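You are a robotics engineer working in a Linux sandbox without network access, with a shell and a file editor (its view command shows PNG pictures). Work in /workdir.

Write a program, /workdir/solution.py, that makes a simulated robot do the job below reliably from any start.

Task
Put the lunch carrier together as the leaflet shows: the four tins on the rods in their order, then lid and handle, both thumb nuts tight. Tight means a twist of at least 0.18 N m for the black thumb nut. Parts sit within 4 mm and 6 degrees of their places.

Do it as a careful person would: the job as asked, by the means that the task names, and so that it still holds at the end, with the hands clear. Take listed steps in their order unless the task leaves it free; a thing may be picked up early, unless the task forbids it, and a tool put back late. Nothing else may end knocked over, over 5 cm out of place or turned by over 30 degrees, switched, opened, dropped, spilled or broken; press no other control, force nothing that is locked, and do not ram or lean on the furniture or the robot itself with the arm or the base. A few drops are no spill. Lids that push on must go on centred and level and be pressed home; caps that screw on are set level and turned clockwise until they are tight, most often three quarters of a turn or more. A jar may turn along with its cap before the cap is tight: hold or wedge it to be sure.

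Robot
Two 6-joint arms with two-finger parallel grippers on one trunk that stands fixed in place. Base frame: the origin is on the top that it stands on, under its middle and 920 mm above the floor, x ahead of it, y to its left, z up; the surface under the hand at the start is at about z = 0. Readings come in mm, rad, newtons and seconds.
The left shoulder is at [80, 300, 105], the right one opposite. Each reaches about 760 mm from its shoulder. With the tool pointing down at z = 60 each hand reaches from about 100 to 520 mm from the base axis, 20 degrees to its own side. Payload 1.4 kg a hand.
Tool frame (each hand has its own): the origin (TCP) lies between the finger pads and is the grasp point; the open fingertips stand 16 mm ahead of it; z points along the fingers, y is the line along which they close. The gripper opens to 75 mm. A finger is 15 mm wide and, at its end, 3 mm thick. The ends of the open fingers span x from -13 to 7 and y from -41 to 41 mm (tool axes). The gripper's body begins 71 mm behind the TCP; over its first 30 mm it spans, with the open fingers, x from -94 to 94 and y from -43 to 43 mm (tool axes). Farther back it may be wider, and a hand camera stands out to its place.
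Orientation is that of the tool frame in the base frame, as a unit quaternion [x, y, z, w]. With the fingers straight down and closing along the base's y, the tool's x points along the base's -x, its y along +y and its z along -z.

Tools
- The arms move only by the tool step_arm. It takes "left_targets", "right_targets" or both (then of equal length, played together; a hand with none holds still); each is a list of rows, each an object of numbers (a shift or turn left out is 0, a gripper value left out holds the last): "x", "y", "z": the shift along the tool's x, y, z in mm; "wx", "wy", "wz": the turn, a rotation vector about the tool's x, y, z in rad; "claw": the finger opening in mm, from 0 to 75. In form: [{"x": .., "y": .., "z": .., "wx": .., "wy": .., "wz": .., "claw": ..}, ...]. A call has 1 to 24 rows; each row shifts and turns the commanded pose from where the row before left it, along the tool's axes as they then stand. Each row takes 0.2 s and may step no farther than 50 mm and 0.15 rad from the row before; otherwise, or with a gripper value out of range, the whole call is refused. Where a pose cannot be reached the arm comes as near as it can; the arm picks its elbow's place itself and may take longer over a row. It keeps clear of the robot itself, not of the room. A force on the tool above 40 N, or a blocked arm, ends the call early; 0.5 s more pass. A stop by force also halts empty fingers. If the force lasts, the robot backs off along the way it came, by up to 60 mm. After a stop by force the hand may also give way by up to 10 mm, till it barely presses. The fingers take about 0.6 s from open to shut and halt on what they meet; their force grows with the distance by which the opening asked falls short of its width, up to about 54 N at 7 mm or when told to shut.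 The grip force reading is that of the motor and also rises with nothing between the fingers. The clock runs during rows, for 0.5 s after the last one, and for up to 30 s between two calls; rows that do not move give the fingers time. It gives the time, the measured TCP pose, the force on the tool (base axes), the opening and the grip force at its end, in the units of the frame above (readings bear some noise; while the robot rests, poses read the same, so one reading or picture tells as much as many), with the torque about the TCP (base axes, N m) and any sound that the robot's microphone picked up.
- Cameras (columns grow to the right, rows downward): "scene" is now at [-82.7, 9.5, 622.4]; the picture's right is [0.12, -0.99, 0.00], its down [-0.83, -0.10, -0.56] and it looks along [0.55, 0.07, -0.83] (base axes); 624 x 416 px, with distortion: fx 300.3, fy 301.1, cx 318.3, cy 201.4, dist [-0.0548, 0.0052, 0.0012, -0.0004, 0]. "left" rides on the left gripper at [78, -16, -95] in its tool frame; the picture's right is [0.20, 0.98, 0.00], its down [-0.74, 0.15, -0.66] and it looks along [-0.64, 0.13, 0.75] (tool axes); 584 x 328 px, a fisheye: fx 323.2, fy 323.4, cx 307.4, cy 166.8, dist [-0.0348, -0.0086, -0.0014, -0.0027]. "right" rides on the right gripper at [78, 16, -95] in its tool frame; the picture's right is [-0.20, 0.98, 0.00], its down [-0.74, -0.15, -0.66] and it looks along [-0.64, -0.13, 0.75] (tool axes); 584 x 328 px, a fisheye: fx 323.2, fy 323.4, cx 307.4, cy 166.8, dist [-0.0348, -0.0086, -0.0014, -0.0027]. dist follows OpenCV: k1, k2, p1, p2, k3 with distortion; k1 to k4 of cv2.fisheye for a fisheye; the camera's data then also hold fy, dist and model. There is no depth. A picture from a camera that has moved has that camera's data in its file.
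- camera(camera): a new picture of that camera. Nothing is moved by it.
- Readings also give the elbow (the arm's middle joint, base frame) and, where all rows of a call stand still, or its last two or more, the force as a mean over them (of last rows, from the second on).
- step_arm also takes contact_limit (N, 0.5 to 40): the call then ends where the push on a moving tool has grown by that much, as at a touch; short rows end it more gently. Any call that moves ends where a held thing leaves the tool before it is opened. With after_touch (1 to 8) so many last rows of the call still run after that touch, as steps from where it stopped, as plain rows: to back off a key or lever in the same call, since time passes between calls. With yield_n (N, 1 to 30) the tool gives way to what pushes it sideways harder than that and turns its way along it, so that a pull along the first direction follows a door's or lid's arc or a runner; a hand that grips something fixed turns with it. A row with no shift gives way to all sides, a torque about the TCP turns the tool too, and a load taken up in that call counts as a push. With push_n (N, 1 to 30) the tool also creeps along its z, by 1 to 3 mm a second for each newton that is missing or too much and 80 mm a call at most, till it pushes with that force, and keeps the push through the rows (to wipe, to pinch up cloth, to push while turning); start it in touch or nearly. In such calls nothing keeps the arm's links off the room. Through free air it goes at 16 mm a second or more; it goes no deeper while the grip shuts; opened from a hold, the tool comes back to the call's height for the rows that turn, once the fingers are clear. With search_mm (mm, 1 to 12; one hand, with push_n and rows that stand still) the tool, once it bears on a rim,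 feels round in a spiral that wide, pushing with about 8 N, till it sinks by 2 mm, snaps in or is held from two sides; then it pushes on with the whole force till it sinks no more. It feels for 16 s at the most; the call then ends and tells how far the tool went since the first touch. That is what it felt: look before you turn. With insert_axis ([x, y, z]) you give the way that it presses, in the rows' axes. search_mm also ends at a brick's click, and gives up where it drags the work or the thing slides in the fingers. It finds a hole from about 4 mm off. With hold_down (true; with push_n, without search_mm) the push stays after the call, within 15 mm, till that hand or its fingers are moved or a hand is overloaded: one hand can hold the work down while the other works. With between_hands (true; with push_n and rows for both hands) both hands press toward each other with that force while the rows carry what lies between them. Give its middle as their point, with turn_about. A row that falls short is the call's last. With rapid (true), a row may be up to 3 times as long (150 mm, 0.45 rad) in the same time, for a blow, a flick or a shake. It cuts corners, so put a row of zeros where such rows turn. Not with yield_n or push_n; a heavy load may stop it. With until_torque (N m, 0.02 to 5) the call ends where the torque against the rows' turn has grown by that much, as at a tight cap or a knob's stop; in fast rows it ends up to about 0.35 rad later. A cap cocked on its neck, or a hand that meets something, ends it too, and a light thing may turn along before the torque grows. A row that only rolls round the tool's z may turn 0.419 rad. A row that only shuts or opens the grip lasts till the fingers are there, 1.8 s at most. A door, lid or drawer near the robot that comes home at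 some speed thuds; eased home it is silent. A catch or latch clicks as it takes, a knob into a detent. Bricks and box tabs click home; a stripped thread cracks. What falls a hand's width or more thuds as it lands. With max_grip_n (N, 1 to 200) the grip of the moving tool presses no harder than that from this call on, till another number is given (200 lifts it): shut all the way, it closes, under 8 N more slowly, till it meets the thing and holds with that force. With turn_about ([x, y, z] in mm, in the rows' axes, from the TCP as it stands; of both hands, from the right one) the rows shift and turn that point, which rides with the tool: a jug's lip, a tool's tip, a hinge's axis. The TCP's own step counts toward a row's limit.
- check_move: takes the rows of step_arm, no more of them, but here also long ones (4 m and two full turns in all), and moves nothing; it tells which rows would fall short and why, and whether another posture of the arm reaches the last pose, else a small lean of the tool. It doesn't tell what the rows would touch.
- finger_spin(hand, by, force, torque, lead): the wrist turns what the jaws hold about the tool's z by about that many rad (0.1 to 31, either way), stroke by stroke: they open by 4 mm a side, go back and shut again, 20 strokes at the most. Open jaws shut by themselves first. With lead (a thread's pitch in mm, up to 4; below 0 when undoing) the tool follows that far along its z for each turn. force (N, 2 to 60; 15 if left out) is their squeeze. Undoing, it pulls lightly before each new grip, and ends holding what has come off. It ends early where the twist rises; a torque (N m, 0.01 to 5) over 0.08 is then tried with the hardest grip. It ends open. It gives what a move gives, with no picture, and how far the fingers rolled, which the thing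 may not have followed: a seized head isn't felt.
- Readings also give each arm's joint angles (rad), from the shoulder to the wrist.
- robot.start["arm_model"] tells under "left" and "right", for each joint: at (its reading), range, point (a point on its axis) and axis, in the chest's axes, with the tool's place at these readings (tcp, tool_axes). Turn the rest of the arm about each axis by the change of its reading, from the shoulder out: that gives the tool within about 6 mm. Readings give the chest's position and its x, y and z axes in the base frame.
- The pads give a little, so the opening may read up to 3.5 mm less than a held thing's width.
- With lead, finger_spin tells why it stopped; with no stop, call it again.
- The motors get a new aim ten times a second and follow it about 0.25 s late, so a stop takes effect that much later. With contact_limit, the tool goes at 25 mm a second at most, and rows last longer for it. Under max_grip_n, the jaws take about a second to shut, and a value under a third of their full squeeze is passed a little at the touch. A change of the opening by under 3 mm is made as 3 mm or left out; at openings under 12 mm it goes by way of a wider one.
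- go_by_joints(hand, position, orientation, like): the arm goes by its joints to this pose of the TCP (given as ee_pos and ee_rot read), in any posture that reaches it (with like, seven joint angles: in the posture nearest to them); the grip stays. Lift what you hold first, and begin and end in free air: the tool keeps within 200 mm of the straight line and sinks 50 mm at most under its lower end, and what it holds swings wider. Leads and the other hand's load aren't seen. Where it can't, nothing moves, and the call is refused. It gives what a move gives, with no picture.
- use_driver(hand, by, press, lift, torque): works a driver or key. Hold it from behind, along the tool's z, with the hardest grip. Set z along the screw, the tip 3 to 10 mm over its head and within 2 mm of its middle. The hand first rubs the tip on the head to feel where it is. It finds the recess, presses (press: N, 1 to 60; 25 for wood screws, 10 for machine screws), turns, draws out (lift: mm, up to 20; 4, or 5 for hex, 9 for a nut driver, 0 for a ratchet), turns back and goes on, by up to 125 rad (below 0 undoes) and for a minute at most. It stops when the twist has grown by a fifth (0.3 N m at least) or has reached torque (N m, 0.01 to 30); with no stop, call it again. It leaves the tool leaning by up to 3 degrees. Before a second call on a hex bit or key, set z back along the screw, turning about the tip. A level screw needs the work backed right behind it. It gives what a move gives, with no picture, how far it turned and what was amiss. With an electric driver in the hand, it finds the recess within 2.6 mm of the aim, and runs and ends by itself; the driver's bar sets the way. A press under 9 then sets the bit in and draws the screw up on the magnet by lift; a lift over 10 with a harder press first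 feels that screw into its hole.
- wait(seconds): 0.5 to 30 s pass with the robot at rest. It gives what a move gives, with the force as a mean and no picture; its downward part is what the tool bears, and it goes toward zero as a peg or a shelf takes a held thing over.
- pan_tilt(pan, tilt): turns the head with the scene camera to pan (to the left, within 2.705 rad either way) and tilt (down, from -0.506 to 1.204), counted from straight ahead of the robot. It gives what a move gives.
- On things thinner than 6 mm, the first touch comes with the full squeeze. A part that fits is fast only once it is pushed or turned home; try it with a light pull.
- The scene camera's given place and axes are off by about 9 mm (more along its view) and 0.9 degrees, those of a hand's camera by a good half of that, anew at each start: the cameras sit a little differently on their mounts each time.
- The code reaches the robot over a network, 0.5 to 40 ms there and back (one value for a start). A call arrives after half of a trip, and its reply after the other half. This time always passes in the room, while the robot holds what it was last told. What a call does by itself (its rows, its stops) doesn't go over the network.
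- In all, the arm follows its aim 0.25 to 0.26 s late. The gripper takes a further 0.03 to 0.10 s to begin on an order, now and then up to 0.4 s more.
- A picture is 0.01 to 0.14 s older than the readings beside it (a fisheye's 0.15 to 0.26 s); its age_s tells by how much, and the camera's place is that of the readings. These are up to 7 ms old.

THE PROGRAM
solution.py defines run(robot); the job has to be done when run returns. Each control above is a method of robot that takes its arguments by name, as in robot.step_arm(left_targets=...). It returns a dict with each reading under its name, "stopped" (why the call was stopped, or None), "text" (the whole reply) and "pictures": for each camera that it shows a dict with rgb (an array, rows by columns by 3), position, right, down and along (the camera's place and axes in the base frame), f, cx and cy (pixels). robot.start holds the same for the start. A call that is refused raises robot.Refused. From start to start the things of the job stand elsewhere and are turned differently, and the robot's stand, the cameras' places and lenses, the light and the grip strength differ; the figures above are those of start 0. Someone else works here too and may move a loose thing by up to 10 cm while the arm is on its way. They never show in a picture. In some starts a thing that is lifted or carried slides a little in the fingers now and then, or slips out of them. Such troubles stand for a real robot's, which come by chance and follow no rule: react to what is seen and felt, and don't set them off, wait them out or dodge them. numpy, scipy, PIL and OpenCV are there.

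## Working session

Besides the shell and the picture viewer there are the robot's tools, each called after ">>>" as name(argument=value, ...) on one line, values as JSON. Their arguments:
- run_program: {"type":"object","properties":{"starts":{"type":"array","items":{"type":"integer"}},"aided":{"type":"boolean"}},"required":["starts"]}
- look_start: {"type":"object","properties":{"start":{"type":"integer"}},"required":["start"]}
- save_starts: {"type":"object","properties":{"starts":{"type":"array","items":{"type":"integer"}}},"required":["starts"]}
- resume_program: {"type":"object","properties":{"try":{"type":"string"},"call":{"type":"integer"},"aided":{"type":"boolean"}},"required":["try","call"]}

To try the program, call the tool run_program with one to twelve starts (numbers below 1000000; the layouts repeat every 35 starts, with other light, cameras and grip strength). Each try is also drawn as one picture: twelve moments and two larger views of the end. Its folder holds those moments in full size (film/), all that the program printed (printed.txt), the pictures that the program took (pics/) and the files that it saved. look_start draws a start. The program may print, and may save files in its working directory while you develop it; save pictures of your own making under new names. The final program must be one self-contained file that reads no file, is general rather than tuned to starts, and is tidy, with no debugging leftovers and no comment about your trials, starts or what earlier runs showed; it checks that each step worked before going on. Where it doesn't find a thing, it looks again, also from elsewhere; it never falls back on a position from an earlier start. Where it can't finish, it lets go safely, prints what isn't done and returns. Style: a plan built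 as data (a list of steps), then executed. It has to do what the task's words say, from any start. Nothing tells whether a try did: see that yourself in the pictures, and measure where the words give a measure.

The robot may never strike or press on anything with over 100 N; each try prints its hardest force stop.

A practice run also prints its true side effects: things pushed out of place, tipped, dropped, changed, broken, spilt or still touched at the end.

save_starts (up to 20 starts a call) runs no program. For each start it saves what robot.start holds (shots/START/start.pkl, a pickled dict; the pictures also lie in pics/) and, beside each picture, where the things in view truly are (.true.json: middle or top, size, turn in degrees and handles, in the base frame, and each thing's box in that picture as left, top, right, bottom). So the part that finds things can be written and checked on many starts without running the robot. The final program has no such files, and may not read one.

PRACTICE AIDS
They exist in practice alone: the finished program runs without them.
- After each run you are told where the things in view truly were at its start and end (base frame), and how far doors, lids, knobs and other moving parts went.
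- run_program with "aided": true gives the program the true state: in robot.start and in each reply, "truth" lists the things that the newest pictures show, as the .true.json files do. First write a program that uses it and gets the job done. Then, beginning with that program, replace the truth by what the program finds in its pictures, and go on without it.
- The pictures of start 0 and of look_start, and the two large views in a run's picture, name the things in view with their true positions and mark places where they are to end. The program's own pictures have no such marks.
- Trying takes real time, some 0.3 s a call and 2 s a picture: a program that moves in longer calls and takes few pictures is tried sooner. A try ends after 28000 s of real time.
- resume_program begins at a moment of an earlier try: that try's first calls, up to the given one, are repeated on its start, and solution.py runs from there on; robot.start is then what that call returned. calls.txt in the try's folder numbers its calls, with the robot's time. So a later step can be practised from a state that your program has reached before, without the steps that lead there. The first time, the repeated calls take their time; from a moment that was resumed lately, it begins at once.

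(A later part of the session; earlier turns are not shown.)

```bash
cd /workdir && cat src/60_find* src/70_room*
```

```text
# ---------------------------------------------------------------- finding things on the table

CELL = 2.
WORK_AREA = (0., 700., -620., 820.)
LEVEL = 1e-5


class GroundPlan:
    """Many pictures laid over each other on level planes: what lies at a plane's height stands out there."""

    def __init__(self, shots, area):
        self.shots, self.corner, self.kept = shots, np.array(area[::2]), {}
        self.size = tuple(8 * math.ceil((high - low) / CELL / 8) for low, high in (area[:2], area[2:]))
        self.fields = [self.edge_field(shot) for shot in shots]

    @staticmethod
    def edge_field(shot):
        """Per pixel: the structure tensor of its edge, and whether no hand covers it."""
        free = np.pad(np.ones(np.array(shot.rgb.shape[:2]) - 4, np.float32), 2)
        for pose, solid in shot.hands():
            points = carry(pose, solid.points)
            if dot(points - shot.pose[:3, 3], shot.pose[:3, 2]).min() > 10:
                cv2.fillConvexPoly(free, cv2.convexHull(shot.project(points).round().astype(np.int32)), 0)
        return np.float16(np.dstack([shot.edge_tensors(), free]))

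    def place(self, cell):
        return self.corner + CELL * np.asarray(cell)

    def pixel_maps(self, shot, height):
        """Where each cell shows in the shot, and how that changes along x and y."""
        x, y = np.meshgrid(*[low + CELL * (np.arange(0, n, 8) + 3.5) for low, n in zip(self.corner, self.size)],
                           indexing="ij")
        pixels = shot.project(np.dstack([x, y, np.full_like(x, height)])).astype(np.float32)
        return [cv2.resize(grid, self.size[::-1]) for grid in (pixels, *np.gradient(pixels, axis=(0, 1)))]

    def edges(self, height):
        """Per cell the mean edge as a complex number: its strength, and twice the angle of its normal."""
        if height not in self.kept:
            total, seen = np.zeros(self.size, np.complex64), np.ones(self.size, np.float32)
            for shot, edge_field in zip(self.shots, self.fields):
                pixels, by_x, by_y = self.pixel_maps(shot, height)
                values = sampled(np.float32(edge_field), pixels)
                at = values[..., 3] > 0.9
                (xx, xy, yy, _), (u, v) = values[at].T, (by_x[at] + 1j * by_y[at]).T
                doubled = xx * u * u + 2 * xy * u * v + yy * v * v
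                size = xx * abs(u) ** 2 + 2 * xy * (u * v.conj()).real + yy * abs(v) ** 2
                weight = np.minimum(np.abs((u * v.conj()).imag) / (8 * CELL) ** 2, 1)
                total[at] += weight * doubled * (xx + yy) / (size + 1e-6)
                seen[at] += weight
            self.kept[height] = scipy.fft.fft2(total / seen)
        return self.kept[height]

    def brightness(self, height):
        total, seen = 0, 0.5
        for shot, edge_field in zip(self.shots, self.fields):
            grey, free = shot.rgb.mean(2, dtype=np.float32) + 10, np.float32(edge_field[..., 3])
            pixels = self.pixel_maps(shot, height)[0]
            total, seen = total + sampled(free * np.log(grey / np.median(grey)), pixels), seen + sampled(free, pixels)
        return total / seen

    def match(self, edges, foot, yaws):
        """Per cell: how well the level ones of these edges match at the best of the yaws, and that yaw."""
        edges = edges[np.abs(edges[:, 5]) < 0.1]
        heights = 2 * np.round((foot + edges[:, 2]) / 2)
        best, best_yaw = np.full(self.size, -1.), np.zeros(self.size)
        for yaw in yaws:
            tangents = (edges[:, 3] + 1j * edges[:, 4]) * np.exp(1j * yaw)
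            points = ((edges[:, 0] + 1j * edges[:, 1]) * np.exp(1j * yaw) + 1j * tangents * edges[:, 6]) / CELL
            spectrum = 0
            for height in set(heights):
                template, at = np.zeros(self.size, np.complex64), heights == height
                np.add.at(template, (points[at].real.round().astype(int), points[at].imag.round().astype(int)),
                          -tangents[at] ** 2)
                spectrum = spectrum + self.edges(height) * scipy.fft.fft2(template).conj()
            score = scipy.fft.ifft2(spectrum).real / len(edges)
            best_yaw[score > best], best = yaw, np.maximum(best, score)
        return best, best_yaw

    def peaks(self, score, count, apart, taken=()):
        """The cells of the highest scores, some way apart, and outside the things that are taken."""
        places, score, cells = self.place(np.dstack(np.indices(self.size))), score.copy(), []
        for thing in taken:
            score[norm(places - thing.pose[:2, 3]) < (22 if thing.shape is HANDLE else 0.6 * thing.shape.radius + 10)] = -np.inf
        for _ in range(count):
            cells.append(np.unravel_index(score.argmax(), self.size))
            score[norm(places - self.place(cells[-1])) < apart] = -np.inf
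        return cells

    def guesses(self, shape, foot, count, taken=()):
        """Likely poses of a shape whose foot is at that height."""
        if shape is NUT:
            light = self.brightness(foot + 14)
            score = np.minimum(cv2.erode(cv2.GaussianBlur(cv2.dilate(light, np.ones((13, 13))), (0, 0), 2), None), 0.3)
            score, yaw = score - cv2.dilate(light, np.ones((7, 7))), np.zeros(self.size)
            score = score * np.maximum(self.match(shape.body, foot, [0])[0], 0)
        else:
            score, yaw = self.match(shape.edges, foot, np.arange(0, math.pi, 5 / shape.radius))
        return [standing(*self.place(cell), foot, yaw[cell]) for cell in self.peaks(score, count, 25, taken)]


def standing_spread(across, up=0.3):
    return np.array([LEVEL, LEVEL, across / 80, across, across, up])


def best_shots(shots, thing, things, count):
    worth = [len(seen_edges(shot, thing, things)[0]) / norm(shot.pose[:3, 3] - thing.pose[:3, 3]) for shot in shots]
    return [copy.copy(shots[i]) for i in np.argsort(worth)[::-1][:count] if worth[i] > 0]


def wall_colour(shots, tin, things):
    """The colour of a tin's outside, as the logarithms of red, green and blue over the pictures' own means."""
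    wall, colours = Shape(ring(61, 28), NO_EDGES, TIN.solids), []
    for shot in shots:
        pixels = seen_edges(shot, Thing("", wall, tin.pose), things)[2]
        if len(pixels):
            colours.append(np.log((sampled(shot.rgb, pixels[None])[0] + 8.) / (shot.rgb.mean((0, 1)) + 8)))
    return np.median(np.vstack(colours), 0) if colours else np.zeros(3)


def colour_name(colour):
    return ("red", "green", "blue")[colour.argmax()] if np.ptp(colour) > 0.17 else "white"


def recognised(thing):
    body, ends = thing.support
    if thing.shape in (TRAY, NUT):
        return body > (0.7 if thing.shape is TRAY else 0.6)
    return body > 0.45 and ends > 0.3 and body + ends > 0.9


def identify(plan, thing, feet, known):
    """Put the thing where the pictures show its shape best, away from the known things; False if nowhere."""
    taken = [other for other in known if (other.shape is TRAY) == (thing.shape is TRAY)]
    rivals = []
    for foot in feet:
        for pose in plan.guesses(thing.shape, foot, 12 if thing.shape is NUT else 6, taken):
            rival = Thing(thing.name, thing.shape, pose)
            shots = best_shots(plan.shots, rival, known + [rival], 8)
            if shots:
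                fit(shots, {rival: standing_spread(3)}, known + [rival], (6, 3))
            if recognised(rival) and (thing.shape is not TIN
                                      or thing.name.startswith(colour_name(wall_colour(shots, rival, known + [rival])))):
                rivals.append(rival)
    if rivals:
        thing.pose = max(rivals, key=lambda rival: sum(rival.support)).pose
    return bool(rivals)


def tin_rims(shots):
    """Four round stand-ins for the tins, found while the cameras' heights are still unsure."""
    plan, rim = GroundPlan(shots, WORK_AREA), TIN.body[TIN.body[:, 2] > 50]
    score = np.max([plan.match(rim, foot, [0])[0] for foot in range(-12, 21, 4)], 0)
    shape = Shape(TIN.body, NO_EDGES, TIN.solids[:1])
    return [Thing("tin", shape, standing(*plan.place(cell), TRAY_FLOOR, 0)) for cell in plan.peaks(score, 4, 100)
            if score[cell] > 0.45 * score.max()]


# ---------------------------------------------------------------- room to move

def row_of_balls(start, end, radius):
    count = 1 + math.ceil(norm(np.subtract(end, start)) / (1.3 * radius))
    return np.c_[np.linspace(start, end, count), np.full(count, radius)]


# Balls (x, y, z, radius) that fill a finger and the rest of the hand (tool axes), and the links (their own axes).
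FINGER_BALLS = np.vstack([row_of_balls((back, y, z), (front, y, z), radius) for z, back, front, y, radius in (
    (13.5, -5, 4, 1.5, 2.7), (7, -10, 4, 2, 3.2), (-1, -17, 3.5, 2.5, 3.8), (-10, -24, 3, 3.5, 4.8),
    (-20, -31, 2, 5.5, 6.8), (-31, -42, 0, 8, 9), (-45, -61, -3, 11, 12))])
HAND_BALLS = np.vstack([row_of_balls((-78, y, -70), (-8, y, -70), 20) for y in (-28, 0, 28)]
                       + [row_of_balls((-44, 0, -110), (-44, 0, -180), 34), row_of_balls((20, 0, -100), (55, 0, -100), 20),
                          row_of_balls((84, -15, -102), (84, 15, -102), 22)])
LINK_BALLS = {1: row_of_balls((0, 0, 0), (0, 0, UPPER_ARM), 55), 2: row_of_balls((40, 0, 50), FOREARM, 48),
              4: row_of_balls((-40, 0, 0), (-70, 0, 0), 38)}
FIXTURES = [Thing(name, Shape(NO_EDGES, NO_EDGES, solids), place) for name, solids, place in (
    ("trunk", [drum(60, 0, 130, 8), Solid(np.vstack([drum(32, 120, 130, 8).points, drum(40, 600, 700, -70).points]))], shift()),
    ("left base", [drum(62, 0, 150), block((-45, 45), (-105, 105), (0, 8))], shift(60, 300)),
    ("right base", [drum(62, 0, 150), block((-45, 45), (-105, 105), (0, 8))], shift(60, -300)),
    ("back of the table", [Solid([(x, y, z) for x, z in ((550, 0), (615, 280), (900, 280), (900, 0)) for y in (-900, 250)]),
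                           block((635, 900), (250, 900), (0, 280))], shift()),
    ("ends of the table", [block((0, 900), (-900, -630), (0, 150)), block((0, 900), (860, 1100), (0, 280))], shift()))]
UNSEEN = Thing("things not seen yet", Shape(NO_EDGES, NO_EDGES, [block((170, 700), (-900, 900), (0, 240))]), shift())
PLENTY = 40.
JOINT_REACH = np.array([450., 400, 300, 250, 180, 100])    # about how far the hand goes, mm per rad


def balls_of(arm, angles, opening):
    """Middles and radii of the balls that fill the arm, the hand's first."""
    fingers = FINGER_BALLS + [0, opening / 2, 0, 0]
    hand, links = np.vstack([fingers, fingers * [1, -1, 1, 1], HAND_BALLS]), arm.links(angles)
    middles = [carry(links[..., 5, :, :] @ shift(*WRIST_TO_TCP), hand[:, :3])]
    middles += [carry(links[..., link, :, :], balls[:, :3]) for link, balls in LINK_BALLS.items()]
    return np.concatenate(middles, -2), np.concatenate([hand[:, 3]] + [balls[:, 3] for balls in LINK_BALLS.values()])


def gaps_to(things, middles, radii):
    """For each set of balls its gap to each thing, up to PLENTY."""
    gaps = np.full((len(middles), len(things)), PLENTY)
    for k, thing in enumerate(things):
        local = carry(inverse(thing.pose), middles)
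        near = (local[..., 2] - radii < thing.shape.height + PLENTY) & (
            norm(local[..., :2]) - radii < thing.shape.radius + PLENTY)
        (sets, balls), local = np.nonzero(near), local[near]
        for solid in thing.shape.solids:
            np.minimum.at(gaps[:, k], sets, solid.distance(local, radii[balls] + PLENTY) - radii[balls])
    return gaps


def gap_between(middles, radii, others, other_radii):
    return (norm(middles[..., :, None, :] - others[..., None, :, :]) - radii[:, None] - other_radii).min((-1, -2))


@dataclass
class Room:
    """What one arm has to keep clear of, with this opening and this load (points in the tool's axes)."""
    arm: Arm
    opening: float
    things: list
    load: np.ndarray = field(default_factory=lambda: np.zeros((0, 3)))
    other_arm: tuple = None

    def gaps(self, angles):
        middles, radii = balls_of(self.arm, angles, self.opening)
        hand = 2 * len(FINGER_BALLS) + len(HAND_BALLS)
        upper_arm = slice(hand, hand + len(LINK_BALLS[1]))
        coarse = slice(2 * len(FINGER_BALLS), hand)
        gaps = [gap_between(middles[:, coarse], radii[coarse], middles[:, upper_arm], radii[upper_arm])]
        middles = np.concatenate([middles, carry(self.arm.tool(angles), self.load)], 1)
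        radii = np.r_[radii, np.full(len(self.load), 3.)]
        if self.other_arm:
            gaps.append(gap_between(middles[:, ::2], radii[::2] + 12, *self.other_arm))
        moving = np.delete(np.arange(len(radii)), range(hand, hand + 2))
        middles, radii = middles[:, moving], radii[moving]
        gaps.append((middles[..., 2] - radii).min(1))
        return np.minimum(np.c_[np.transpose(gaps), gaps_to(self.things + FIXTURES, middles, radii)], PLENTY)

    def cost(self, tools, least=2.):
        """For poses of the tool (..., steps, 4, 4): how cramped the worst step is; infinite if one won't do."""
        angles = self.arm.solve(tools)
        room = self.arm.room(angles).min(-1) / DEG
        cost, fine = np.full(room.shape, np.inf), room > 2.5
        if fine.any():
            gaps = self.gaps(angles[fine].reshape(-1, 6)).reshape(fine.sum(), angles.shape[-2], -1).min(1)
            cramped = np.sum(np.maximum(25 - gaps, 0) ** 2, 1) + 4 * np.maximum(10 - room[fine], 0) ** 2
            cost[fine] = np.where(gaps.min(1) > least, cramped, np.inf)
        return cost

    def between(self, start, goal):
        """Joint angles along the way; a load keeps its tilt."""
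        count = 2 + int(np.abs(goal - start) @ JOINT_REACH / 10)
        angles = np.linspace(start, goal, count)
        if len(self.load):
            tools = self.arm.tool(angles)
            ups = Rotation.from_matrix(tools[:, :3, :3]).inv().apply([0, 0, 1])
            wanted = unit(np.linspace(ups[0], ups[-1], count))
            tools[:, :3, :3] = tools[:, :3, :3] @ Rotation.from_rotvec(np.cross(wanted, ups)).as_matrix()
            angles = self.arm.solve(tools)
        return angles

    def route(self, start, goal, chance):
        """A clear way between two sets of joint angles, found by growing trees from both; and its margin."""
        ends = np.array([start, goal])
        end_places, end_gaps = self.arm.tool(ends)[:, :3, 3], self.gaps(ends)
        least_room = min(DEG, self.arm.room(ends).min() - 0.2 * DEG)

        def clear_part(first, second):
            way = self.between(first, second)
            reached = np.argmin(np.r_[self.arm.room(way) >= least_room, False])
            for at in range(0, reached, 24):
                piece = way[at:min(at + 24, reached)]
                travelled = norm(self.arm.tool(piece)[:, None, :3, 3] - end_places)
                fine = (self.gaps(piece) >= np.minimum(margin, (end_gaps - 2 + 0.15 * travelled[..., None]).min(1))).all(1)
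                if not fine.all():
                    return way[:int(0.8 * (at + fine.argmin()))], False
            return (way, True) if reached == len(way) else (way[:int(0.8 * reached)], False)

        def shortened(way):
            for share in chance.uniform(-0.2, 1.2, (25, 2)):
                first, last = np.sort(np.clip(share, 0, 1) * (len(way) - 1)).astype(int)
                short, whole = clear_part(way[first], way[last])
                if whole and len(short) < last - first:
                    way = np.vstack([way[:first], short, way[last + 1:]])
            return way

        for margin, count in ((24, 150), (17, 300), (11, 500), (6, 500)):
            way, whole = clear_part(start, goal)
            if whole:
                return way, margin
            trees = [start[None]], [goal[None]]
            for k, target in enumerate(self.stops(start, goal, count, chance)):
                halves = {}
                for end in (k % 2, 1 - k % 2):
                    branch = min(trees[end], key=lambda grown: norm((grown[-1] - target) * JOINT_REACH))
                    way, whole = clear_part(branch[-1], target)
                    if whole or len(way) > 4:
                        branch = np.vstack([branch, way])
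                        trees[end].append(branch)
                    halves[end], target = branch, branch[-1]
                if whole:
                    return shortened(np.vstack([halves[0], halves[1][::-1]])), margin
        raise NoWay("no clear way for the %s arm" % self.arm.name)

    def stops(self, start, goal, count, chance):
        """Joint angles drawn at random, mostly higher and nearer to the shoulder than the straight way."""
        share, boldness = np.clip(chance.uniform(-0.4, 1.4, (12 * count, 1)), 0, 1), chance.random((12 * count, 1))
        angles = start + share * (goal - start) + boldness * chance.normal([0, -.5, 0, 0, 0, 0], 0.5, (len(share), 6))
        if len(self.load):
            tools = turn(Z, chance.normal(0, boldness[:, 0])) @ self.arm.tool(np.where(share < 0.5, start, goal))
            tools[:, :3, 3] = self.arm.tool(angles)[:, :3, 3]
            angles = self.arm.solve(tools)
        angles = angles[self.arm.room(angles) > 2 * DEG]
        return angles[self.arm.tool(angles)[:, 2, 3] > 60][:count]
```

```bash
cd /workdir && cat src/80_cell* src/82_look* src/85_grips*
```

```text
# ---------------------------------------------------------------- moving

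STICKING = np.array([.05, .12, .05, .6, .6, .62]) * DEG          # how far a moving joint trails its aim
TIN_SAG = np.array([0, .0016, .0018, .018, .019, .025]) * DEG    # how far a tin bends each joint, per mm of lever
QUICK, LADEN, GENTLE = 32., 16., 5.                              # mm a row
NARROW = 20.


class Hand(Arm):
    """An arm with its latest readings, what it was last told, and what it holds."""

    def __init__(self, name, reply):
        super().__init__(name)
        self.hear(reply)
        self.aim = self.wanted = self.now
        self.heading, self.claw = np.zeros(6), min(self.opening, 75.)
        self.held, self.grip, self.taken_from, self.last_shot = None, None, None, None
        self.twists = []    # what it has read while turning its nut

    def hear(self, reply):
        self.now, self.opening = self.reading(reply), reply[self.name + "_opening"]
        self.force, self.torque = np.array(reply[self.name + "_force"]), np.array(reply[self.name + "_torque"])

    def pressed(self):
        """Whether something bears on the hand from below harder than the joints' friction can feign."""
        return self.force[2] > 16

    def where(self):
        return self.tool(self.true(self.now))

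    def meant(self):
        return self.tool(self.true(self.wanted))

    def miss(self, goal):
        """How far from where the goal has them the held thing's holes are, or else the fingertips."""
        marks = carry(inverse(self.grip), self.held.shape.holes) if self.held else [[0, 0, 10]]
        return carry(self.where(), marks) - carry(goal, marks)

    def told(self, read):
        """The pose of the tool as the robot reckons it."""
        return self.base @ inverse(self.shoulder()) @ self.tool(read)

    def lead(self, read):
        """How far the aim has to be ahead of the joints, for their friction and for the load."""
        lead = STICKING * self.heading
        if self.held and self.held.shape is TIN:
            lead = lead + TIN_SAG * self.jacobian(read, carry(self.tool(read) @ inverse(self.grip), [[0, 0, 22]])[0])[5]
        return lead

    def learn(self, share):
        """The robot's aim drifts from call to call: put this share of the present miss down to that."""
        self.aim = self.aim - share * (self.wanted - self.now)

    def rows_along(self, reads, pace):
        """Rows for step_arm along these read angles, with a soft start and end."""
        reads = np.vstack([self.wanted, reads])
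        tools = self.tool(reads)
        turns = Rotation.from_matrix(tools[1:, :3, :3] @ tools[:-1, :3, :3].transpose(0, 2, 1)).magnitude()
        way = np.r_[0, np.cumsum(np.maximum(norm(np.diff(tools[:, :3, 3], axis=0)), 340 * turns) + 1e-9)]
        speeds = np.ones(math.ceil(way[-1] / pace + 0.9))
        speeds[[0, -1]] = 0.5
        rows = []
        for mark in way[-1] * np.cumsum(speeds) / speeds.sum():
            wanted = np.array([np.interp(mark, way, joint) for joint in reads.T])
            self.heading = np.where(np.abs(wanted - self.wanted) > 0.04 * DEG, np.sign(wanted - self.wanted), self.heading)
            aim = np.clip(wanted + self.lead(wanted), JOINT_LOW, JOINT_HIGH)
            size = step_between(self.told(self.aim), self.told(aim))
            poses = self.told(np.linspace(self.aim, aim, 2 + int(max(norm(size[:3]) / 0.14, norm(size[3:]) / 46))))
            for step in inverse(poses[:-1]) @ poses[1:]:
                rows.append(dict(zip(("wx", "wy", "wz", "x", "y", "z"), step_between(np.eye(4), step).tolist())))
            self.aim, self.wanted = aim, wanted
        return rows


class Cell:
    """The robot, and what is known of the things before it."""

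    def __init__(self, robot):
        self.robot, self.chance = robot, np.random.default_rng(0)
        self.hands = [Hand(name, robot.start) for name in ("left", "right")]
        self.things, self.frame = [UNSEEN], None
        self.seats = {}    # the parts that are on the rods: their poses in the frame's axes
        self.last_grip, self.failed_grips = None, []    # (hand, pose of the tool)

    def other(self, hand):
        return self.hands[hand is self.hands[0]]

    def named(self, name):
        return next(thing for thing in self.things if thing.name == name)

    def follow_frame(self):
        for part, seat in self.seats.items():
            part.pose = self.frame.pose @ seat

    def call(self, rows, **options):
        """One call of step_arm, with rows for one hand or both: {hand: rows}."""
        reply = self.robot.step_arm(**{hand.name + "_targets": own for hand, own in rows.items()}, **options)
        for hand in self.hands:
            hand.hear(reply)
            if hand.held:
                hand.held.pose = hand.where() @ inverse(hand.grip)
        return reply

    def drive(self, ways, pace, still=1, **options):
        """Follow true angles, {hand: angles}; returns why the robot stopped early, if it did."""
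        rows = {hand: hand.rows_along(hand.read(angles), pace) for hand, angles in ways.items()}
        count = max(map(len, rows.values())) + still
        for hand, own in rows.items():
            own[0]["claw"] = float(hand.claw)
            own += [{"x": 0.}] * (count - len(own))
        for at in range(0, count, 24):
            reply = self.call({hand: own[at:at + 24] for hand, own in rows.items()}, **options)
            stopped = reply["stopped"] or ("out of reach" if "out of reach" in reply["text"] else None)
            if stopped:
                for hand in ways:
                    hand.aim, hand.wanted, hand.heading = hand.now, hand.now, np.zeros(6)
                return stopped
        return None

    def slide(self, hand, goal, pace, **options):
        """Move the tool straight to a pose."""
        start = hand.meant()
        step = step_between(start, goal)
        count = 2 + int(norm(step * [25, 25, 25, .1, .1, .1]))
        angles = hand.solve(np.array([nudged(start, share * step) for share in np.linspace(0, 1, count)]))
        if hand.room(angles[1:]).min() < min(0, hand.room(angles[0])) - 0.3 * DEG:
            raise Trouble("the %s arm can't reach there" % hand.name)
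        return self.drive({hand: angles}, pace, **options)

    def settle(self, hand, goal, within, rounds=10):
        """Come to rest at a pose in free air; returns whether that worked."""
        for _ in range(rounds):
            if self.slide(hand, goal, GENTLE) or hand.pressed():
                return False
            if norm(hand.miss(goal) * [1, 1, 0.5]).max() < within:
                return True
            hand.learn(0.7)
            behind = hand.wanted - hand.now
            hand.heading = np.where(np.abs(behind) > 0.15 * DEG, np.sign(behind), hand.heading)
        return False

    def set_claw(self, hands, opening, **options):
        for hand in hands:
            hand.claw = opening
        self.call({hand: [{"claw": float(opening)}, {"x": 0.}] for hand in hands}, **options)

    def room(self, hand):
        load = carry(inverse(hand.grip), hand.held.shape.points) if hand.held else np.zeros((0, 3))
        other = self.other(hand)
        return Room(hand, max(hand.claw, hand.opening), [thing for thing in self.things if thing is not hand.held], load,
                    balls_of(other, other.true(other.now), other.opening))

    def travel(self, hand, goal):
        """Bring the arm to these true angles by a clear way."""
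        way, margin = self.room(hand).route(hand.true(hand.wanted), goal, self.chance)
        stopped = self.drive({hand: way}, min(LADEN if hand.held else QUICK, 1.5 * margin), still=3)
        if stopped:
            raise Trouble("the %s arm stopped on its way: %s" % (hand.name, stopped))
        hand.learn(0.4)

    def snap(self, hand):
        picture = self.robot.camera(camera=hand.name)["pictures"][hand.name]
        hand.last_shot = Shot(hand, {each: (each.now, each.opening) for each in self.hands}, picture)
        return hand.last_shot


# ---------------------------------------------------------------- looking around

# The right arm's joints, in degrees, for pictures of its half of the table from well above all that stands there.
SURVEY = np.array([
    [-21, -18, 95, 79, 42, 47], [-8, -6, 87, 55, -16, 108], [2, 3, 81, 68, 34, 107], [19, 5, 89, 22, 32, 106],
    [26, -18, 110, 25, 38, 106], [37, 7, 64, 79, 16, 41], [55, -11, 83, 77, 16, 49], [57, -9, 95, 79, -51, -108],
    [-29, -2, 84, 74, -25, -105], [-31, 7, 67, 73, 16, 49], [-31, 4, 80, 68, 41, 108], [-56, 15, 65, 68, 28, 103],
    [-60, -1, 86, 79, 48, 100], [-57, -10, 86, 71, 25, 43]]) * DEG
PARKED = np.array([-50, -25, 88, 72, 0, 0]) * DEG
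PARTS = [("blue tin", TIN), ("white tin", TIN), ("red tin", TIN), ("green tin", TIN), ("lid", LID), ("frame", FRAME),
         ("handle", HANDLE), ("first nut", NUT), ("second nut", NUT)]
# The leaflet's order from the bottom up, and how high above the frame's foot each part comes to sit.
SEAT_HEIGHTS = {"blue tin": 6., "white tin": 53., "red tin": 100., "green tin": 147., "lid": 194.5, "handle": 208.5}


def mirrored(hand, angles):
    return hand.true(angles * [hand.side, 1, 1, 1, hand.side, hand.side])


def park(cell, hand):
    if norm(hand.true(hand.wanted) - mirrored(hand, PARKED)) > 0.1:
        cell.travel(hand, mirrored(hand, PARKED))


def rise(cell):
    """Take both hands straight up out of whatever stands around them, leaning only as the wrists need."""
    for hand in cell.hands:
        x, y, z = hand.where()[:3, 3]
        outward = math.atan2(y - hand.base[1, 3], x - hand.base[0, 3])
        heights = np.linspace(z, 310, 20)[1:]
        tools = shift(x, y, heights) @ leaning(outward, np.interp(heights, [140, 180, 220, 310], [2, 9, 22, 42]) * DEG)
        stopped = cell.drive({hand: hand.solve(tools)}, LADEN)
        if stopped:
            raise Trouble("the %s hand could not rise: %s" % (hand.name, stopped))
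        hand.claw = NARROW


def survey_shots(cell, scatter):
    """Pictures of the whole table; scatter (rad) makes the views differ from earlier ones."""
    shots = []
    for hand in cell.hands:
        if hand.held:
            continue
        hand.claw = NARROW
        for angles in SURVEY:
            tries = np.array([mirrored(hand, angles + cell.chance.normal(0, scatter + 0.005 * k, 6)) for k in range(30)])
            fine = np.isfinite(cell.room(hand).cost(hand.tool(tries)[:, None], least=18))
            if fine.any():
                cell.travel(hand, tries[fine.argmax()])
                shots.append(cell.snap(hand))
        park(cell, hand)
    return shots


def find_parts(shots):
    """The parts and trays that the pictures show, and those that they don't."""
    plan, known, missing = GroundPlan(shots, WORK_AREA), [], []
    for name, shape in PARTS + [("tray", TRAY)] * 2:
        thing = Thing(name, shape, np.eye(4))
        found = identify(plan, thing, [0 if shape in (FRAME, TRAY) else TRAY_FLOOR], known)
        (known if found else missing).append(thing)
    return known, missing


def survey(cell):
    """Calibrate the arms, and find the parts and the trays."""
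    rise(cell)
    for attempt in range(3):
        shots = survey_shots(cell, 0.05 * attempt)
        calibration = Calibration(cell.hands, shots)
        rims = tin_rims(shots)
        calibration.anchor({rim: standing_spread(8) for rim in rims}, rims)
        known, missing = find_parts(shots)
        if not missing:
            calibration.anchor({thing: standing_spread(2) for thing in known}, known)
            for thing in known:
                thing.pose = levelled(thing.pose)
            cell.things = known
            cell.frame = cell.named("frame")
            return
    raise Trouble("not found: " + ", ".join(thing.name for thing in missing))


def stands_there(shots, thing, things):
    """Whether the pictures show the thing about where it is thought to be; if so its pose is put right."""
    before, shots = thing.pose, best_shots(shots, thing, things, 8)
    if shots:
        best_fit(shots, {thing: standing_spread(3, 1)}, things)
    if not (shots and recognised(thing)):
        thing.pose = before
        return False
    thing.pose = levelled(thing.pose)
    return True


def look_again(cell):
    """Look over the whole table, and search for all that is not where it was."""
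    for attempt in range(3):
        shots = survey_shots(cell, 0.05 * attempt)
        top = max([cell.frame, *cell.seats], key=lambda part: (part.shape is not NUT, part.pose[2, 3]))
        loose = [thing for thing in cell.things if thing is top or (thing is not cell.frame and thing not in cell.seats)]
        lost = [thing for thing in loose if not stands_there(shots, thing, cell.things)]
        plan, known = GroundPlan(shots, WORK_AREA), [thing for thing in loose if thing not in lost]
        for thing in list(lost):
            if identify(plan, thing, [thing.pose[2, 3]] if thing is top else [TRAY_FLOOR, 0], known):
                lost.remove(thing)
                known.append(thing)
        if top is not cell.frame:
            seen = top.pose @ inverse(cell.seats[top])
            cell.frame.pose = standing(*seen[:2, 3], cell.frame.pose[2, 3], yaw_of(cell.frame.pose)
                                       + wrapped(yaw_of(seen) - yaw_of(cell.frame.pose), math.pi))
        cell.follow_frame()
        lost = [thing.name for thing in lost if thing.shape is not TRAY and not has_slid_down(cell, shots, thing)]
        if not lost:
            return
    raise Trouble("not found: " + ", ".join(lost))


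def is_seated(cell, part):
    """Whether the part is in its place on the rods; if so it counts as one with the frame from now on."""
    for seat in shift(z=SEAT_HEIGHTS[part.name]) @ turn(Z, [0, math.pi]):
        if norm(carry(part.pose - cell.frame.pose @ seat, part.shape.holes)).max() < 7:
            cell.seats[part] = seat
    return part in cell.seats


def has_slid_down(cell, shots, part):
    """Whether a part that has left the fingers over the rods has come to its seat by itself."""
    if part.name not in SEAT_HEIGHTS or list(SEAT_HEIGHTS).index(part.name) != len(cell.seats):
        return False
    before, part.pose = part.pose, cell.frame.pose @ shift(z=SEAT_HEIGHTS[part.name])
    if stands_there(shots, part, cell.things) and is_seated(cell, part):
        return True
    part.pose = before
    return False


def stations(cell, hand, targets, focus, count):
    """True angles from which the hand's camera sees much of the targets' ends around the focus, from several sides."""
    tries, draw, hand.claw = 9000, cell.chance.uniform, NARROW
    outward = math.atan2(*(focus - hand.base[:3, 3])[1::-1])
    tools = leaning(outward + draw(-1.3, 1.3, tries), draw(0.1, 1.3, tries)) @ turn(Z, draw(-2, 2, tries))
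    cameras = tools @ hand.camera_on_tool()
    rays = unit(np.c_[draw(-0.5, 0.5, tries), draw(-0.3, 0.1, tries), np.ones(tries)])
    rays = (cameras[:, :3, :3] @ rays[..., None])[..., 0]
    tools[:, :3, 3] = focus - draw(150, 270, (tries, 1)) * rays - cameras[:, :3, 3]
    tools = tools[(hand.room(hand.solve(tools)) > 4 * DEG) & (rays[:, 2] < 0.1)][:1200]
    tools = tools[np.isfinite(cell.room(hand).cost(tools[:, None], least=24))][:100]
    if not len(tools):
        raise Trouble("the %s hand finds no place to look from" % hand.name)
    shot, worth, cameras = copy.copy(hand.last_shot), np.zeros(len(tools)), tools @ hand.camera_on_tool()
    shot.postures = {each: (each.now, each.opening) for each in cell.hands}
    things = [thing for thing in cell.things if thing.shape is not TRAY and norm(thing.pose[:2, 3] - focus[:2]) < 100]
    for k, shot.pose in enumerate(cameras):
        for thing in targets:
            index, points = seen_edges(shot, thing, things)[:2]
            weight = (index >= len(thing.shape.body)) * np.exp(-(norm(points - focus) / 130) ** 4)
            weight *= 200 / norm(points - shot.pose[:3, 3])
            worth[k] += sum(math.sqrt(weight[side * thing.shape.edges[index, 0] > 0].sum()) for side in (1, -1))
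    ways, chosen = unit(focus - cameras[:, :3, 3]), []
    for _ in range(count):
        chosen.append(worth.argmax())
        worth *= 1 - 0.9 * np.maximum(dot(ways, ways[chosen[-1]]), 0) ** 4
    return list(hand.solve(tools[chosen]))


def views_from(cell, hand, places):
    """A picture from each of the places, the nearest first; one that can't be reached gives way to the hand's own."""
    shots, left = [], list(range(len(places)))
    while left:
        left.sort(key=lambda k: -norm(places[k] - hand.true(hand.wanted)))
        k = left.pop()
        try:
            if norm(places[k] - hand.true(hand.wanted)) > 0.01:
                cell.travel(hand, places[k])
        except NoWay:
            places[k] = hand.true(hand.wanted)
        shots.append(cell.snap(hand))
    return shots


# ---------------------------------------------------------------- choosing grips and places

@dataclass
class Grips:
    """Poses of the tool in a thing's own axes, the opening to come with, and what it reads when the thing is held."""
    poses: np.ndarray
    opening: float
    width: tuple


def rim_grips():
    lug, side, ahead, tilt = combinations([0, math.pi], [1, -1], np.arange(35, 146, 10) * DEG, np.array([33, 40, 47]) * DEG)
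    return turn(Z, lug - side * ahead) @ shift(59.2, 0, 39.5 + 16 * np.cos(tilt) + 6 * np.sin(tilt)) @ leaning(side * math.pi / 2, tilt)


def knob_grips(height):
    azimuth, tilt = combinations(np.arange(0, 360, 15) * DEG, np.array([28, 34, 40, 46]) * DEG)
    return shift(z=height) @ leaning(azimuth, tilt) @ shift(z=-9)


def bar_grips():
    end, around, along = combinations([0, math.pi], np.arange(-50, 51, 10) * DEG, np.arange(0, 51, 10) * DEG)
    return turn(Z, end) @ shift(z=53.3) @ turn(X, around) @ leaning(0, along) @ shift(z=-4)


def rod_grips():
    rod, height, azimuth, tilt = combinations([0, math.pi], [70, 100], np.arange(30, 331, 15) * DEG, np.array([58, 66]) * DEG)
    return turn(Z, rod) @ shift(ROD_X, 0, height) @ leaning(azimuth, tilt) @ shift(z=-3)


GRIPS = {FRAME: Grips(rod_grips(), 44, (1.2, 9)), TIN: Grips(rim_grips(), 22, (1.2, 8)), LID: Grips(knob_grips(26.5), 40, (15, 24)),
         HANDLE: Grips(bar_grips(), 40, (14, 23)), NUT: Grips(knob_grips(13.5), 44, (21, 30))}
STAND_OFF, LIFT, CLEAR_ABOVE, FULL_GRIP = 55., 45., ROD_TOP + 13, 200


def grip_steps(tools, lift):
    """The tool at a grip, on its way there along the fingers, and above it."""
    return np.stack([tools @ shift(z=-back) for back in (0, STAND_OFF / 2, STAND_OFF)]
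                    + [shift(z=up) @ tools for up in np.linspace(0, lift, 2 + int(lift // 35))[1:]], -3)


def grip_cost(cell, hand, thing, poses, grips, lift=LIFT, also=()):
    """[pose, grip]: how awkward it is for the hand to take or leave the thing there."""
    room = Room(hand, GRIPS[thing.shape].opening, [other for other in (*cell.things, *also) if other is not thing])
    tools = poses[:, None] @ grips
    tilt, reach = np.arccos(np.clip(-tools[..., 2, 2], -1, 1)) / DEG, norm((tools - hand.base)[..., :2, 3])
    return room.cost(grip_steps(tools, lift)) + (tilt - 30) ** 2 / 4 + np.maximum(reach - 460, 0) ** 2 / 4


def clearances(cell, thing, poses):
    """For each pose the gap from the thing's outline to all else, the trays' floors left aside."""
    others = [Thing("rim", Shape(NO_EDGES, NO_EDGES, TRAY.solids[1:]), other.pose) if other.shape is TRAY else other
              for other in cell.things if other is not thing]
    outline = thing.shape.edges[::6, :3] * [1, 1, 0] + [0, 0, 3]
    return gaps_to(others + FIXTURES, carry(poses, outline), np.zeros(len(outline))).min(1)


def over_tray(cell, poses):
    return np.any([tray.shape.solids[0].distance(carry(inverse(tray.pose), poses[:, :3, 3] * [1, 1, 0]), 1) < 1
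                   for tray in cell.things if tray.shape is TRAY], 0)


def free_places(cell, thing):
    """Poses in which the thing can stand for a while: on the table or on a tray's floor, clear of all else."""
    x, y, yaw = combinations(np.arange(130, 480, 25), np.arange(-200, 620, 25), np.arange(0, 180, 22.5) * DEG)
    poses = standing(x, y, 0, yaw)
    poses[over_tray(cell, poses), 2, 3] = TRAY_FLOOR
    apart = np.min([norm(poses[:, :2, 3] - other.pose[:2, 3]) for other in cell.things
                    if other is not thing and other.shape is not TRAY], 0)
    poses = poses[(clearances(cell, thing, poses) > 14) & (apart > 70)]
    poses = poses[cell.chance.permutation(len(poses))[:120]]
    return np.concatenate([poses, poses @ turn(Z, math.pi)])


def next_move(cell, thing, goal_costs, detour):
    """How to bring the thing nearer to its goal: (hand, grip, where to put it down or None for the goal itself).

    goal_costs holds for each hand and grip how awkward the goal is to reach so; detour is what putting it down costs."""
    grips, moves = GRIPS[thing.shape].poses, []
    here = {hand: grip_cost(cell, hand, thing, thing.pose[None], grips)[0] for hand in cell.hands}
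    for hand, tool in cell.failed_grips:
        here[hand] += 500 * np.exp(-norm((thing.pose @ grips - tool)[:, :3, 3]) / 300 - norm((thing.pose @ grips - tool)[:, :3, 2]))
    for hand in cell.hands:
        costs = here[hand] + goal_costs[hand]
        moves.append((costs.min(), hand, grips[costs.argmin()], None))
    least = min(costs.min() for costs in here.values()) + min(costs.min() for costs in goal_costs.values())
    if min(move[0] for move in moves) > least + detour:
        places = free_places(cell, thing)

        def by_way_of_places(hand, costs):
            best = np.argsort(costs)[:np.clip(np.sum(costs < costs.min() + 400), 1, 14)]
            total = grip_cost(cell, hand, thing, places, grips[best]) + costs[best]
            return total.min(1), best[total.argmin(1)]

        onward = np.min([by_way_of_places(hand, goal_costs[hand])[0] for hand in cell.hands], 0)
        for hand in cell.hands:
            costs, chosen = by_way_of_places(hand, here[hand])
            best = np.argmin(costs + onward)
            moves.append((costs[best] + onward[best] + detour, hand, grips[chosen[best]], places[best]))
    cost, *move = min(moves, key=lambda move: move[0])
    if not np.isfinite(cost):
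        raise Trouble("no way to bring the %s to its place" % thing.name)
    return move
```

```bash
cd /workdir && cat src/88_skills*
```

```text
# ---------------------------------------------------------------- taking and leaving things

def look_closely(cell, hand, thing, shots):
    """One more picture of a standing thing; its pose is then as this hand's newest picture has it."""
    shots.append(cell.snap(hand))
    camera, before = shots[-1].pose, thing.pose
    found = best_fit(shots, {thing: np.r_[[0.3 * DEG] * 2, 0.06, 5, 5, 1.5]}, cell.things if thing in cell.things else [thing])
    thing.pose = camera @ inverse(shots[-1].pose) @ thing.pose if found else before
    return found


def check_hold(hand):
    low, high = GRIPS[hand.held.shape].width
    if not low < hand.opening < high:
        thing, hand.held = hand.held, None
        thing.pose = standing(*thing.pose[:2, 3], hand.taken_from[2, 3], yaw_of(thing.pose))
        raise Trouble("the fingers don't hold the %s" % thing.name)


def approach(cell, hand, thing, grip, opening):
    """Bring the open fingers around the thing, looking at it on the way."""
    hand.claw, shots = opening, []
    cell.travel(hand, hand.solve(thing.pose @ grip @ shift(z=-STAND_OFF)))
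    for back, within in ((STAND_OFF / 2, 2), (0, 1.2)):
        if not look_closely(cell, hand, thing, shots):
            raise Trouble("the %s is not where it was" % thing.name)
        goal = thing.pose @ grip @ shift(z=-back)
        blocked = cell.slide(hand, goal, GENTLE, contact_limit=20) or norm(hand.miss(goal)) > 7 or hand.pressed()
        if not blocked:
            hand.learn(0.7)
            cell.settle(hand, goal, within, rounds=4)
        if blocked or norm(hand.miss(goal)) > 4:
            raise Trouble("the hand met something on its way to the %s" % thing.name)


def take(cell, hand, thing, grip):
    park(cell, cell.other(hand))
    cell.last_grip = hand, thing.pose @ grip
    approach(cell, hand, thing, grip, GRIPS[thing.shape].opening)
    cell.set_claw([hand], 0, max_grip_n=FULL_GRIP)
    hand.held, hand.grip, hand.taken_from = thing, inverse(thing.pose) @ hand.where(), thing.pose
    check_hold(hand)
    hand.wanted = hand.now


def pick(cell, hand, thing, grip):
    take(cell, hand, thing, grip)
    on_frame = norm((thing.pose - cell.frame.pose)[:2, 3]) < 30
    cell.slide(hand, shift(z=CLEAR_ABOVE - thing.pose[2, 3] if on_frame else LIFT) @ hand.meant(), 8)
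    check_hold(hand)
    hand.learn(0.7)


def ease(cell, hand):
    """Take the strain off the arm: aim for where it is."""
    hand.held, hand.wanted, hand.heading = None, hand.now, np.zeros(6)
    cell.slide(hand, hand.where(), GENTLE, still=0)


def let_go(cell, hand, check=True):
    """Open the fingers, draw back along them, and see that the thing has stayed."""
    thing, shots = hand.held, []
    ease(cell, hand)
    cell.set_claw([hand], GRIPS[thing.shape].opening)
    thing.pose, start = levelled(thing.pose), hand.meant()
    for back in (STAND_OFF / 2, STAND_OFF):
        cell.slide(hand, start @ shift(z=-back), 8, still=2)
        hand.learn(0.7)
        stays = not check or look_closely(cell, hand, thing, shots)
    if not stays:
        raise Trouble("the %s is not where it was put" % thing.name)


def set_down(cell, hand, pose):
    """Lower the held thing from just above a pose till it stands, and leave it there."""
    thing = hand.held
    for depth in (2, 6, 10, 14):
        cell.slide(hand, shift(z=-depth) @ pose @ hand.grip, GENTLE)
        check_hold(hand)
        if hand.miss(hand.meant())[:, 2].mean() > 3.5 or hand.pressed():
            break
    if abs(thing.pose[2, 3] - pose[2, 3]) > 9:
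        raise Trouble("the %s doesn't come to stand" % thing.name)
    thing.pose = standing(*thing.pose[:2, 3], pose[2, 3], yaw_of(thing.pose))
    let_go(cell, hand)


def put_aside(cell, hand, place):
    above = shift(z=LIFT) @ place @ hand.grip
    cell.travel(hand, hand.solve(above))
    check_hold(hand)
    cell.settle(hand, shift(z=10 - LIFT) @ above, 2, rounds=4)
    set_down(cell, hand, place)


def fetch(cell, thing, goal_costs):
    """Get the thing into a hand, in a grip that suits its goal; returns that hand."""
    for detour in (400, 1000, 3000, 9000):
        hand, grip, place = next_move(cell, thing, goal_costs, detour)
        pick(cell, hand, thing, grip)
        if place is None:
            return hand
        put_aside(cell, hand, place)
    raise Trouble("no grip on the %s that suits its place" % thing.name)


# ---------------------------------------------------------------- the frame

AZIMUTHS = np.arange(-180, 180, 5) * DEG


def widest_window(fine):
    """The highest azimuth and the width of the longest stretch of AZIMUTHS that is fine."""
    edges = np.flatnonzero(np.diff(np.r_[0, fine, 0])).reshape(-1, 2)
    first, end = max(edges, key=lambda pair: pair[1] - pair[0], default=(0, 0))
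    return AZIMUTHS[end - 1], (end - 1 - first) * 5 * DEG


def on_rod(stand, side, height, azimuth=0.):
    """The pose of a nut at this height on the left (-1) or right (1) rod, with the frame at this stand."""
    rod = -side * np.sign(stand[1, 0]) * ROD_X
    return shift(*carry(stand, [[rod, 0, height]])[0]) @ turn(Z, azimuth)


def turning_grip(azimuth, tilt):
    return shift(z=15) @ leaning(azimuth, tilt) @ shift(z=-4)


def nut_room(cell, stand):
    """With the frame at this stand, how far the nuts can be turned in one go, at their start and later; the least."""
    handle, widths = Thing("handle", HANDLE, stand @ shift(z=SEAT_HEIGHTS["handle"])), []

    def width(hand, side, grip, heights):
        tools = shift(z=heights) @ (on_rod(stand, side, ROD_TOP, AZIMUTHS) @ grip)[:, None]
        return widest_window(np.isfinite(Room(hand, GRIPS[NUT].opening, [handle]).cost(tools, 3)))[1]

    for hand in cell.hands:
        widths.append(max(width(hand, hand.side, turning_grip(0, tilt * DEG), [-8, -3]) for tilt in (55, 65, 75)) - 15 * DEG)
        widths.append(max(width(each, hand.side, knob_grips(13.5)[3], [-8, 18]) for each in cell.hands))
    return min(*widths, 65 * DEG)


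def best_stand(cell):
    """The free pose near the frame's own that leaves the most room for the nuts, and that room."""
    x, y, yaw = combinations(np.arange(300, 400, 22), np.arange(-150, 151, 15) + cell.frame.pose[1, 3], np.array([85, 100]) * DEG)
    stands = standing(x, y, 0, yaw)
    gaps = clearances(cell, cell.frame, stands) * ~over_tray(cell, stands)
    free = np.flatnonzero(gaps >= min(22, gaps.max() - 4))
    rooms = np.array([nut_room(cell, stands[k]) for k in free])
    best = np.argmax(rooms / DEG + 0.2 * gaps[free] - 0.03 * norm((stands[free] - cell.frame.pose)[:, :2, 3]))
    return stands[free[best]], rooms[best]


def dragged(pose, rod, target):
    """The frame's poses while one rod (x in its axes) is led straight to a target, and the other trails."""
    (lead, trail), poses = carry(pose, [[rod, 0, 0], [-rod, 0, 0]])[:, :2], []
    for lead in np.linspace(lead, target, 25):
        along = unit(lead - trail)
        trail = lead - 2 * ROD_X * along
        poses.append(standing(*(lead + trail) / 2, pose[2, 3], math.atan2(*(along * rod)[::-1])))
    return np.array(poses[::4])


def set_up_frame(cell):
    """Slide the frame by its rods, one at a time, till the hands will have room to turn both nuts."""
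    frame, grips = cell.frame, GRIPS[FRAME].poses
    if nut_room(cell, frame.pose) > 47 * DEG:
        return
    stand, best_room = best_stand(cell)
    for attempt in range(5):
        if nut_room(cell, frame.pose) > min(best_room - 7 * DEG, 47 * DEG) - 3 * DEG * attempt:
            break
        moves = []
        for target in (stand, stand @ turn(Z, math.pi)):
            for rod in (ROD_X, -ROD_X):
                way = dragged(frame.pose, rod, carry(target, [[rod, 0, 0]])[0, :2])
                left = norm(carry(way[-1] - target, eyelets(0))).sum()
                bumps = np.maximum(4 - clearances(cell, frame, way[1:]).min(), 0)
                own, trailing = grips[grips[:, 0, 3] * rod > 0], [Thing("rod", ROD, pose @ shift(-rod)) for pose in way[::2]]
                for hand in cell.hands if norm(way[-1] - way[0]).max() > 8 else []:
                    costs = np.sqrt(grip_cost(cell, hand, frame, way, own, 1, trailing).max(0)) + 0.6 * left + 4 * bumps
                    moves.append((costs.min(), hand, own[costs.argmin()], way))
        cost, hand, grip, way = min(moves, key=lambda move: move[0], default=[np.inf] * 4)
        if not np.isfinite(cost):
            break
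        take(cell, hand, frame, grip)
        stopped = cell.drive({hand: hand.solve(way @ inverse(way[0]) @ hand.meant())}, 10, still=2)
        if stopped:
            raise Trouble("the frame doesn't slide: " + stopped)
        let_go(cell, hand, check=False)
        look_again(cell)
    if nut_room(cell, frame.pose) < 12 * DEG:
        raise Trouble("the frame can't be stood so that both rods are in reach")


# ---------------------------------------------------------------- putting parts on the rods

def gauge(cell, hand, places):
    """Find the held part and the rods in the same pictures, by both hands."""
    part, frame = hand.held, cell.frame
    shots = views_from(cell, cell.other(hand), places) + [cell.snap(hand)]
    check_hold(hand)
    before = part.pose, frame.pose
    if not best_fit(shots, {part: np.r_[[3 * DEG] * 3, 4, 4, 4], frame: standing_spread(3, 1)}, cell.things):
        part.pose, frame.pose = before
        raise Trouble("the %s and the rods are not where they should be" % part.name)
    cell.follow_frame()
    hand.grip = inverse(part.pose) @ hand.where()


def slip_over_tips(cell, hand, seat, places):
    """One try at getting the holes over the rods' tips; if it fails the part is back above them."""
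    part = hand.held
    depth = min(14., ROD_TOP - part.shape.holes[0, 2] - seat[2, 3] - 3)

    def at(gap):
        return cell.frame.pose @ shift(z=ROD_TOP + gap - part.shape.holes[0, 2] - seat[2, 3]) @ seat @ hand.grip

    cell.settle(hand, at(7), 1.2)
    gauge(cell, hand, places)
    cell.settle(hand, at(4), 0.9, rounds=14)
    for gap in np.linspace(-3, -depth, 3):
        if cell.slide(hand, at(gap), 3) or np.abs(hand.miss(at(gap))).max() > 4:
            break
    else:
        gauge(cell, hand, places)
        if np.abs(hand.miss(at(gap))).max() < 3.5:
            return True
    cell.slide(hand, shift(z=12 - gap) @ hand.meant(), GENTLE)
    gauge(cell, hand, places)
    return False


def put_on_rods(cell, name):
    part, frame, height = cell.named(name), cell.frame, SEAT_HEIGHTS[name]
    if is_seated(cell, part):
        return
    seats, grips, rise = shift(z=height) @ turn(Z, [0, math.pi]), GRIPS[part.shape].poses, CLEAR_ABOVE - height
    costs = {hand: grip_cost(cell, hand, part, frame.pose @ seats, grips, rise).min(0) for hand in cell.hands}
    hand = fetch(cell, part, costs)
    seat = seats[grip_cost(cell, hand, part, frame.pose @ seats, hand.grip[None], rise).argmin()]
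    above = frame.pose @ shift(z=rise) @ seat @ hand.grip
    cell.travel(hand, hand.solve(above))
    check_hold(hand)
    cell.settle(hand, above, 2.5, rounds=4)
    places = stations(cell, cell.other(hand), [part, frame], frame.pose[:3, 3] + [0, 0, CLEAR_ABOVE], 3)
    gauge(cell, hand, places)
    if not any(slip_over_tips(cell, hand, seat, places) for _ in range(4)):
        raise Trouble("the %s doesn't go onto the rods" % name)
    park(cell, cell.other(hand))
    way = part.pose[2, 3] - height - 8
    for up in np.linspace(way, 0, 2 + int(abs(way) // 50))[1:] if way > 0 else []:
        goal = frame.pose @ shift(z=up + 8) @ seat @ hand.grip
        stopped = cell.slide(hand, goal, GENTLE)
        check_hold(hand)
        if stopped or hand.miss(goal)[:, 2].max() > 7:
            raise Trouble("the %s sticks on the rods" % name)
    set_down(cell, hand, frame.pose @ seat)
    if not is_seated(cell, part):
        raise Trouble("the %s doesn't sit in its place" % name)
```

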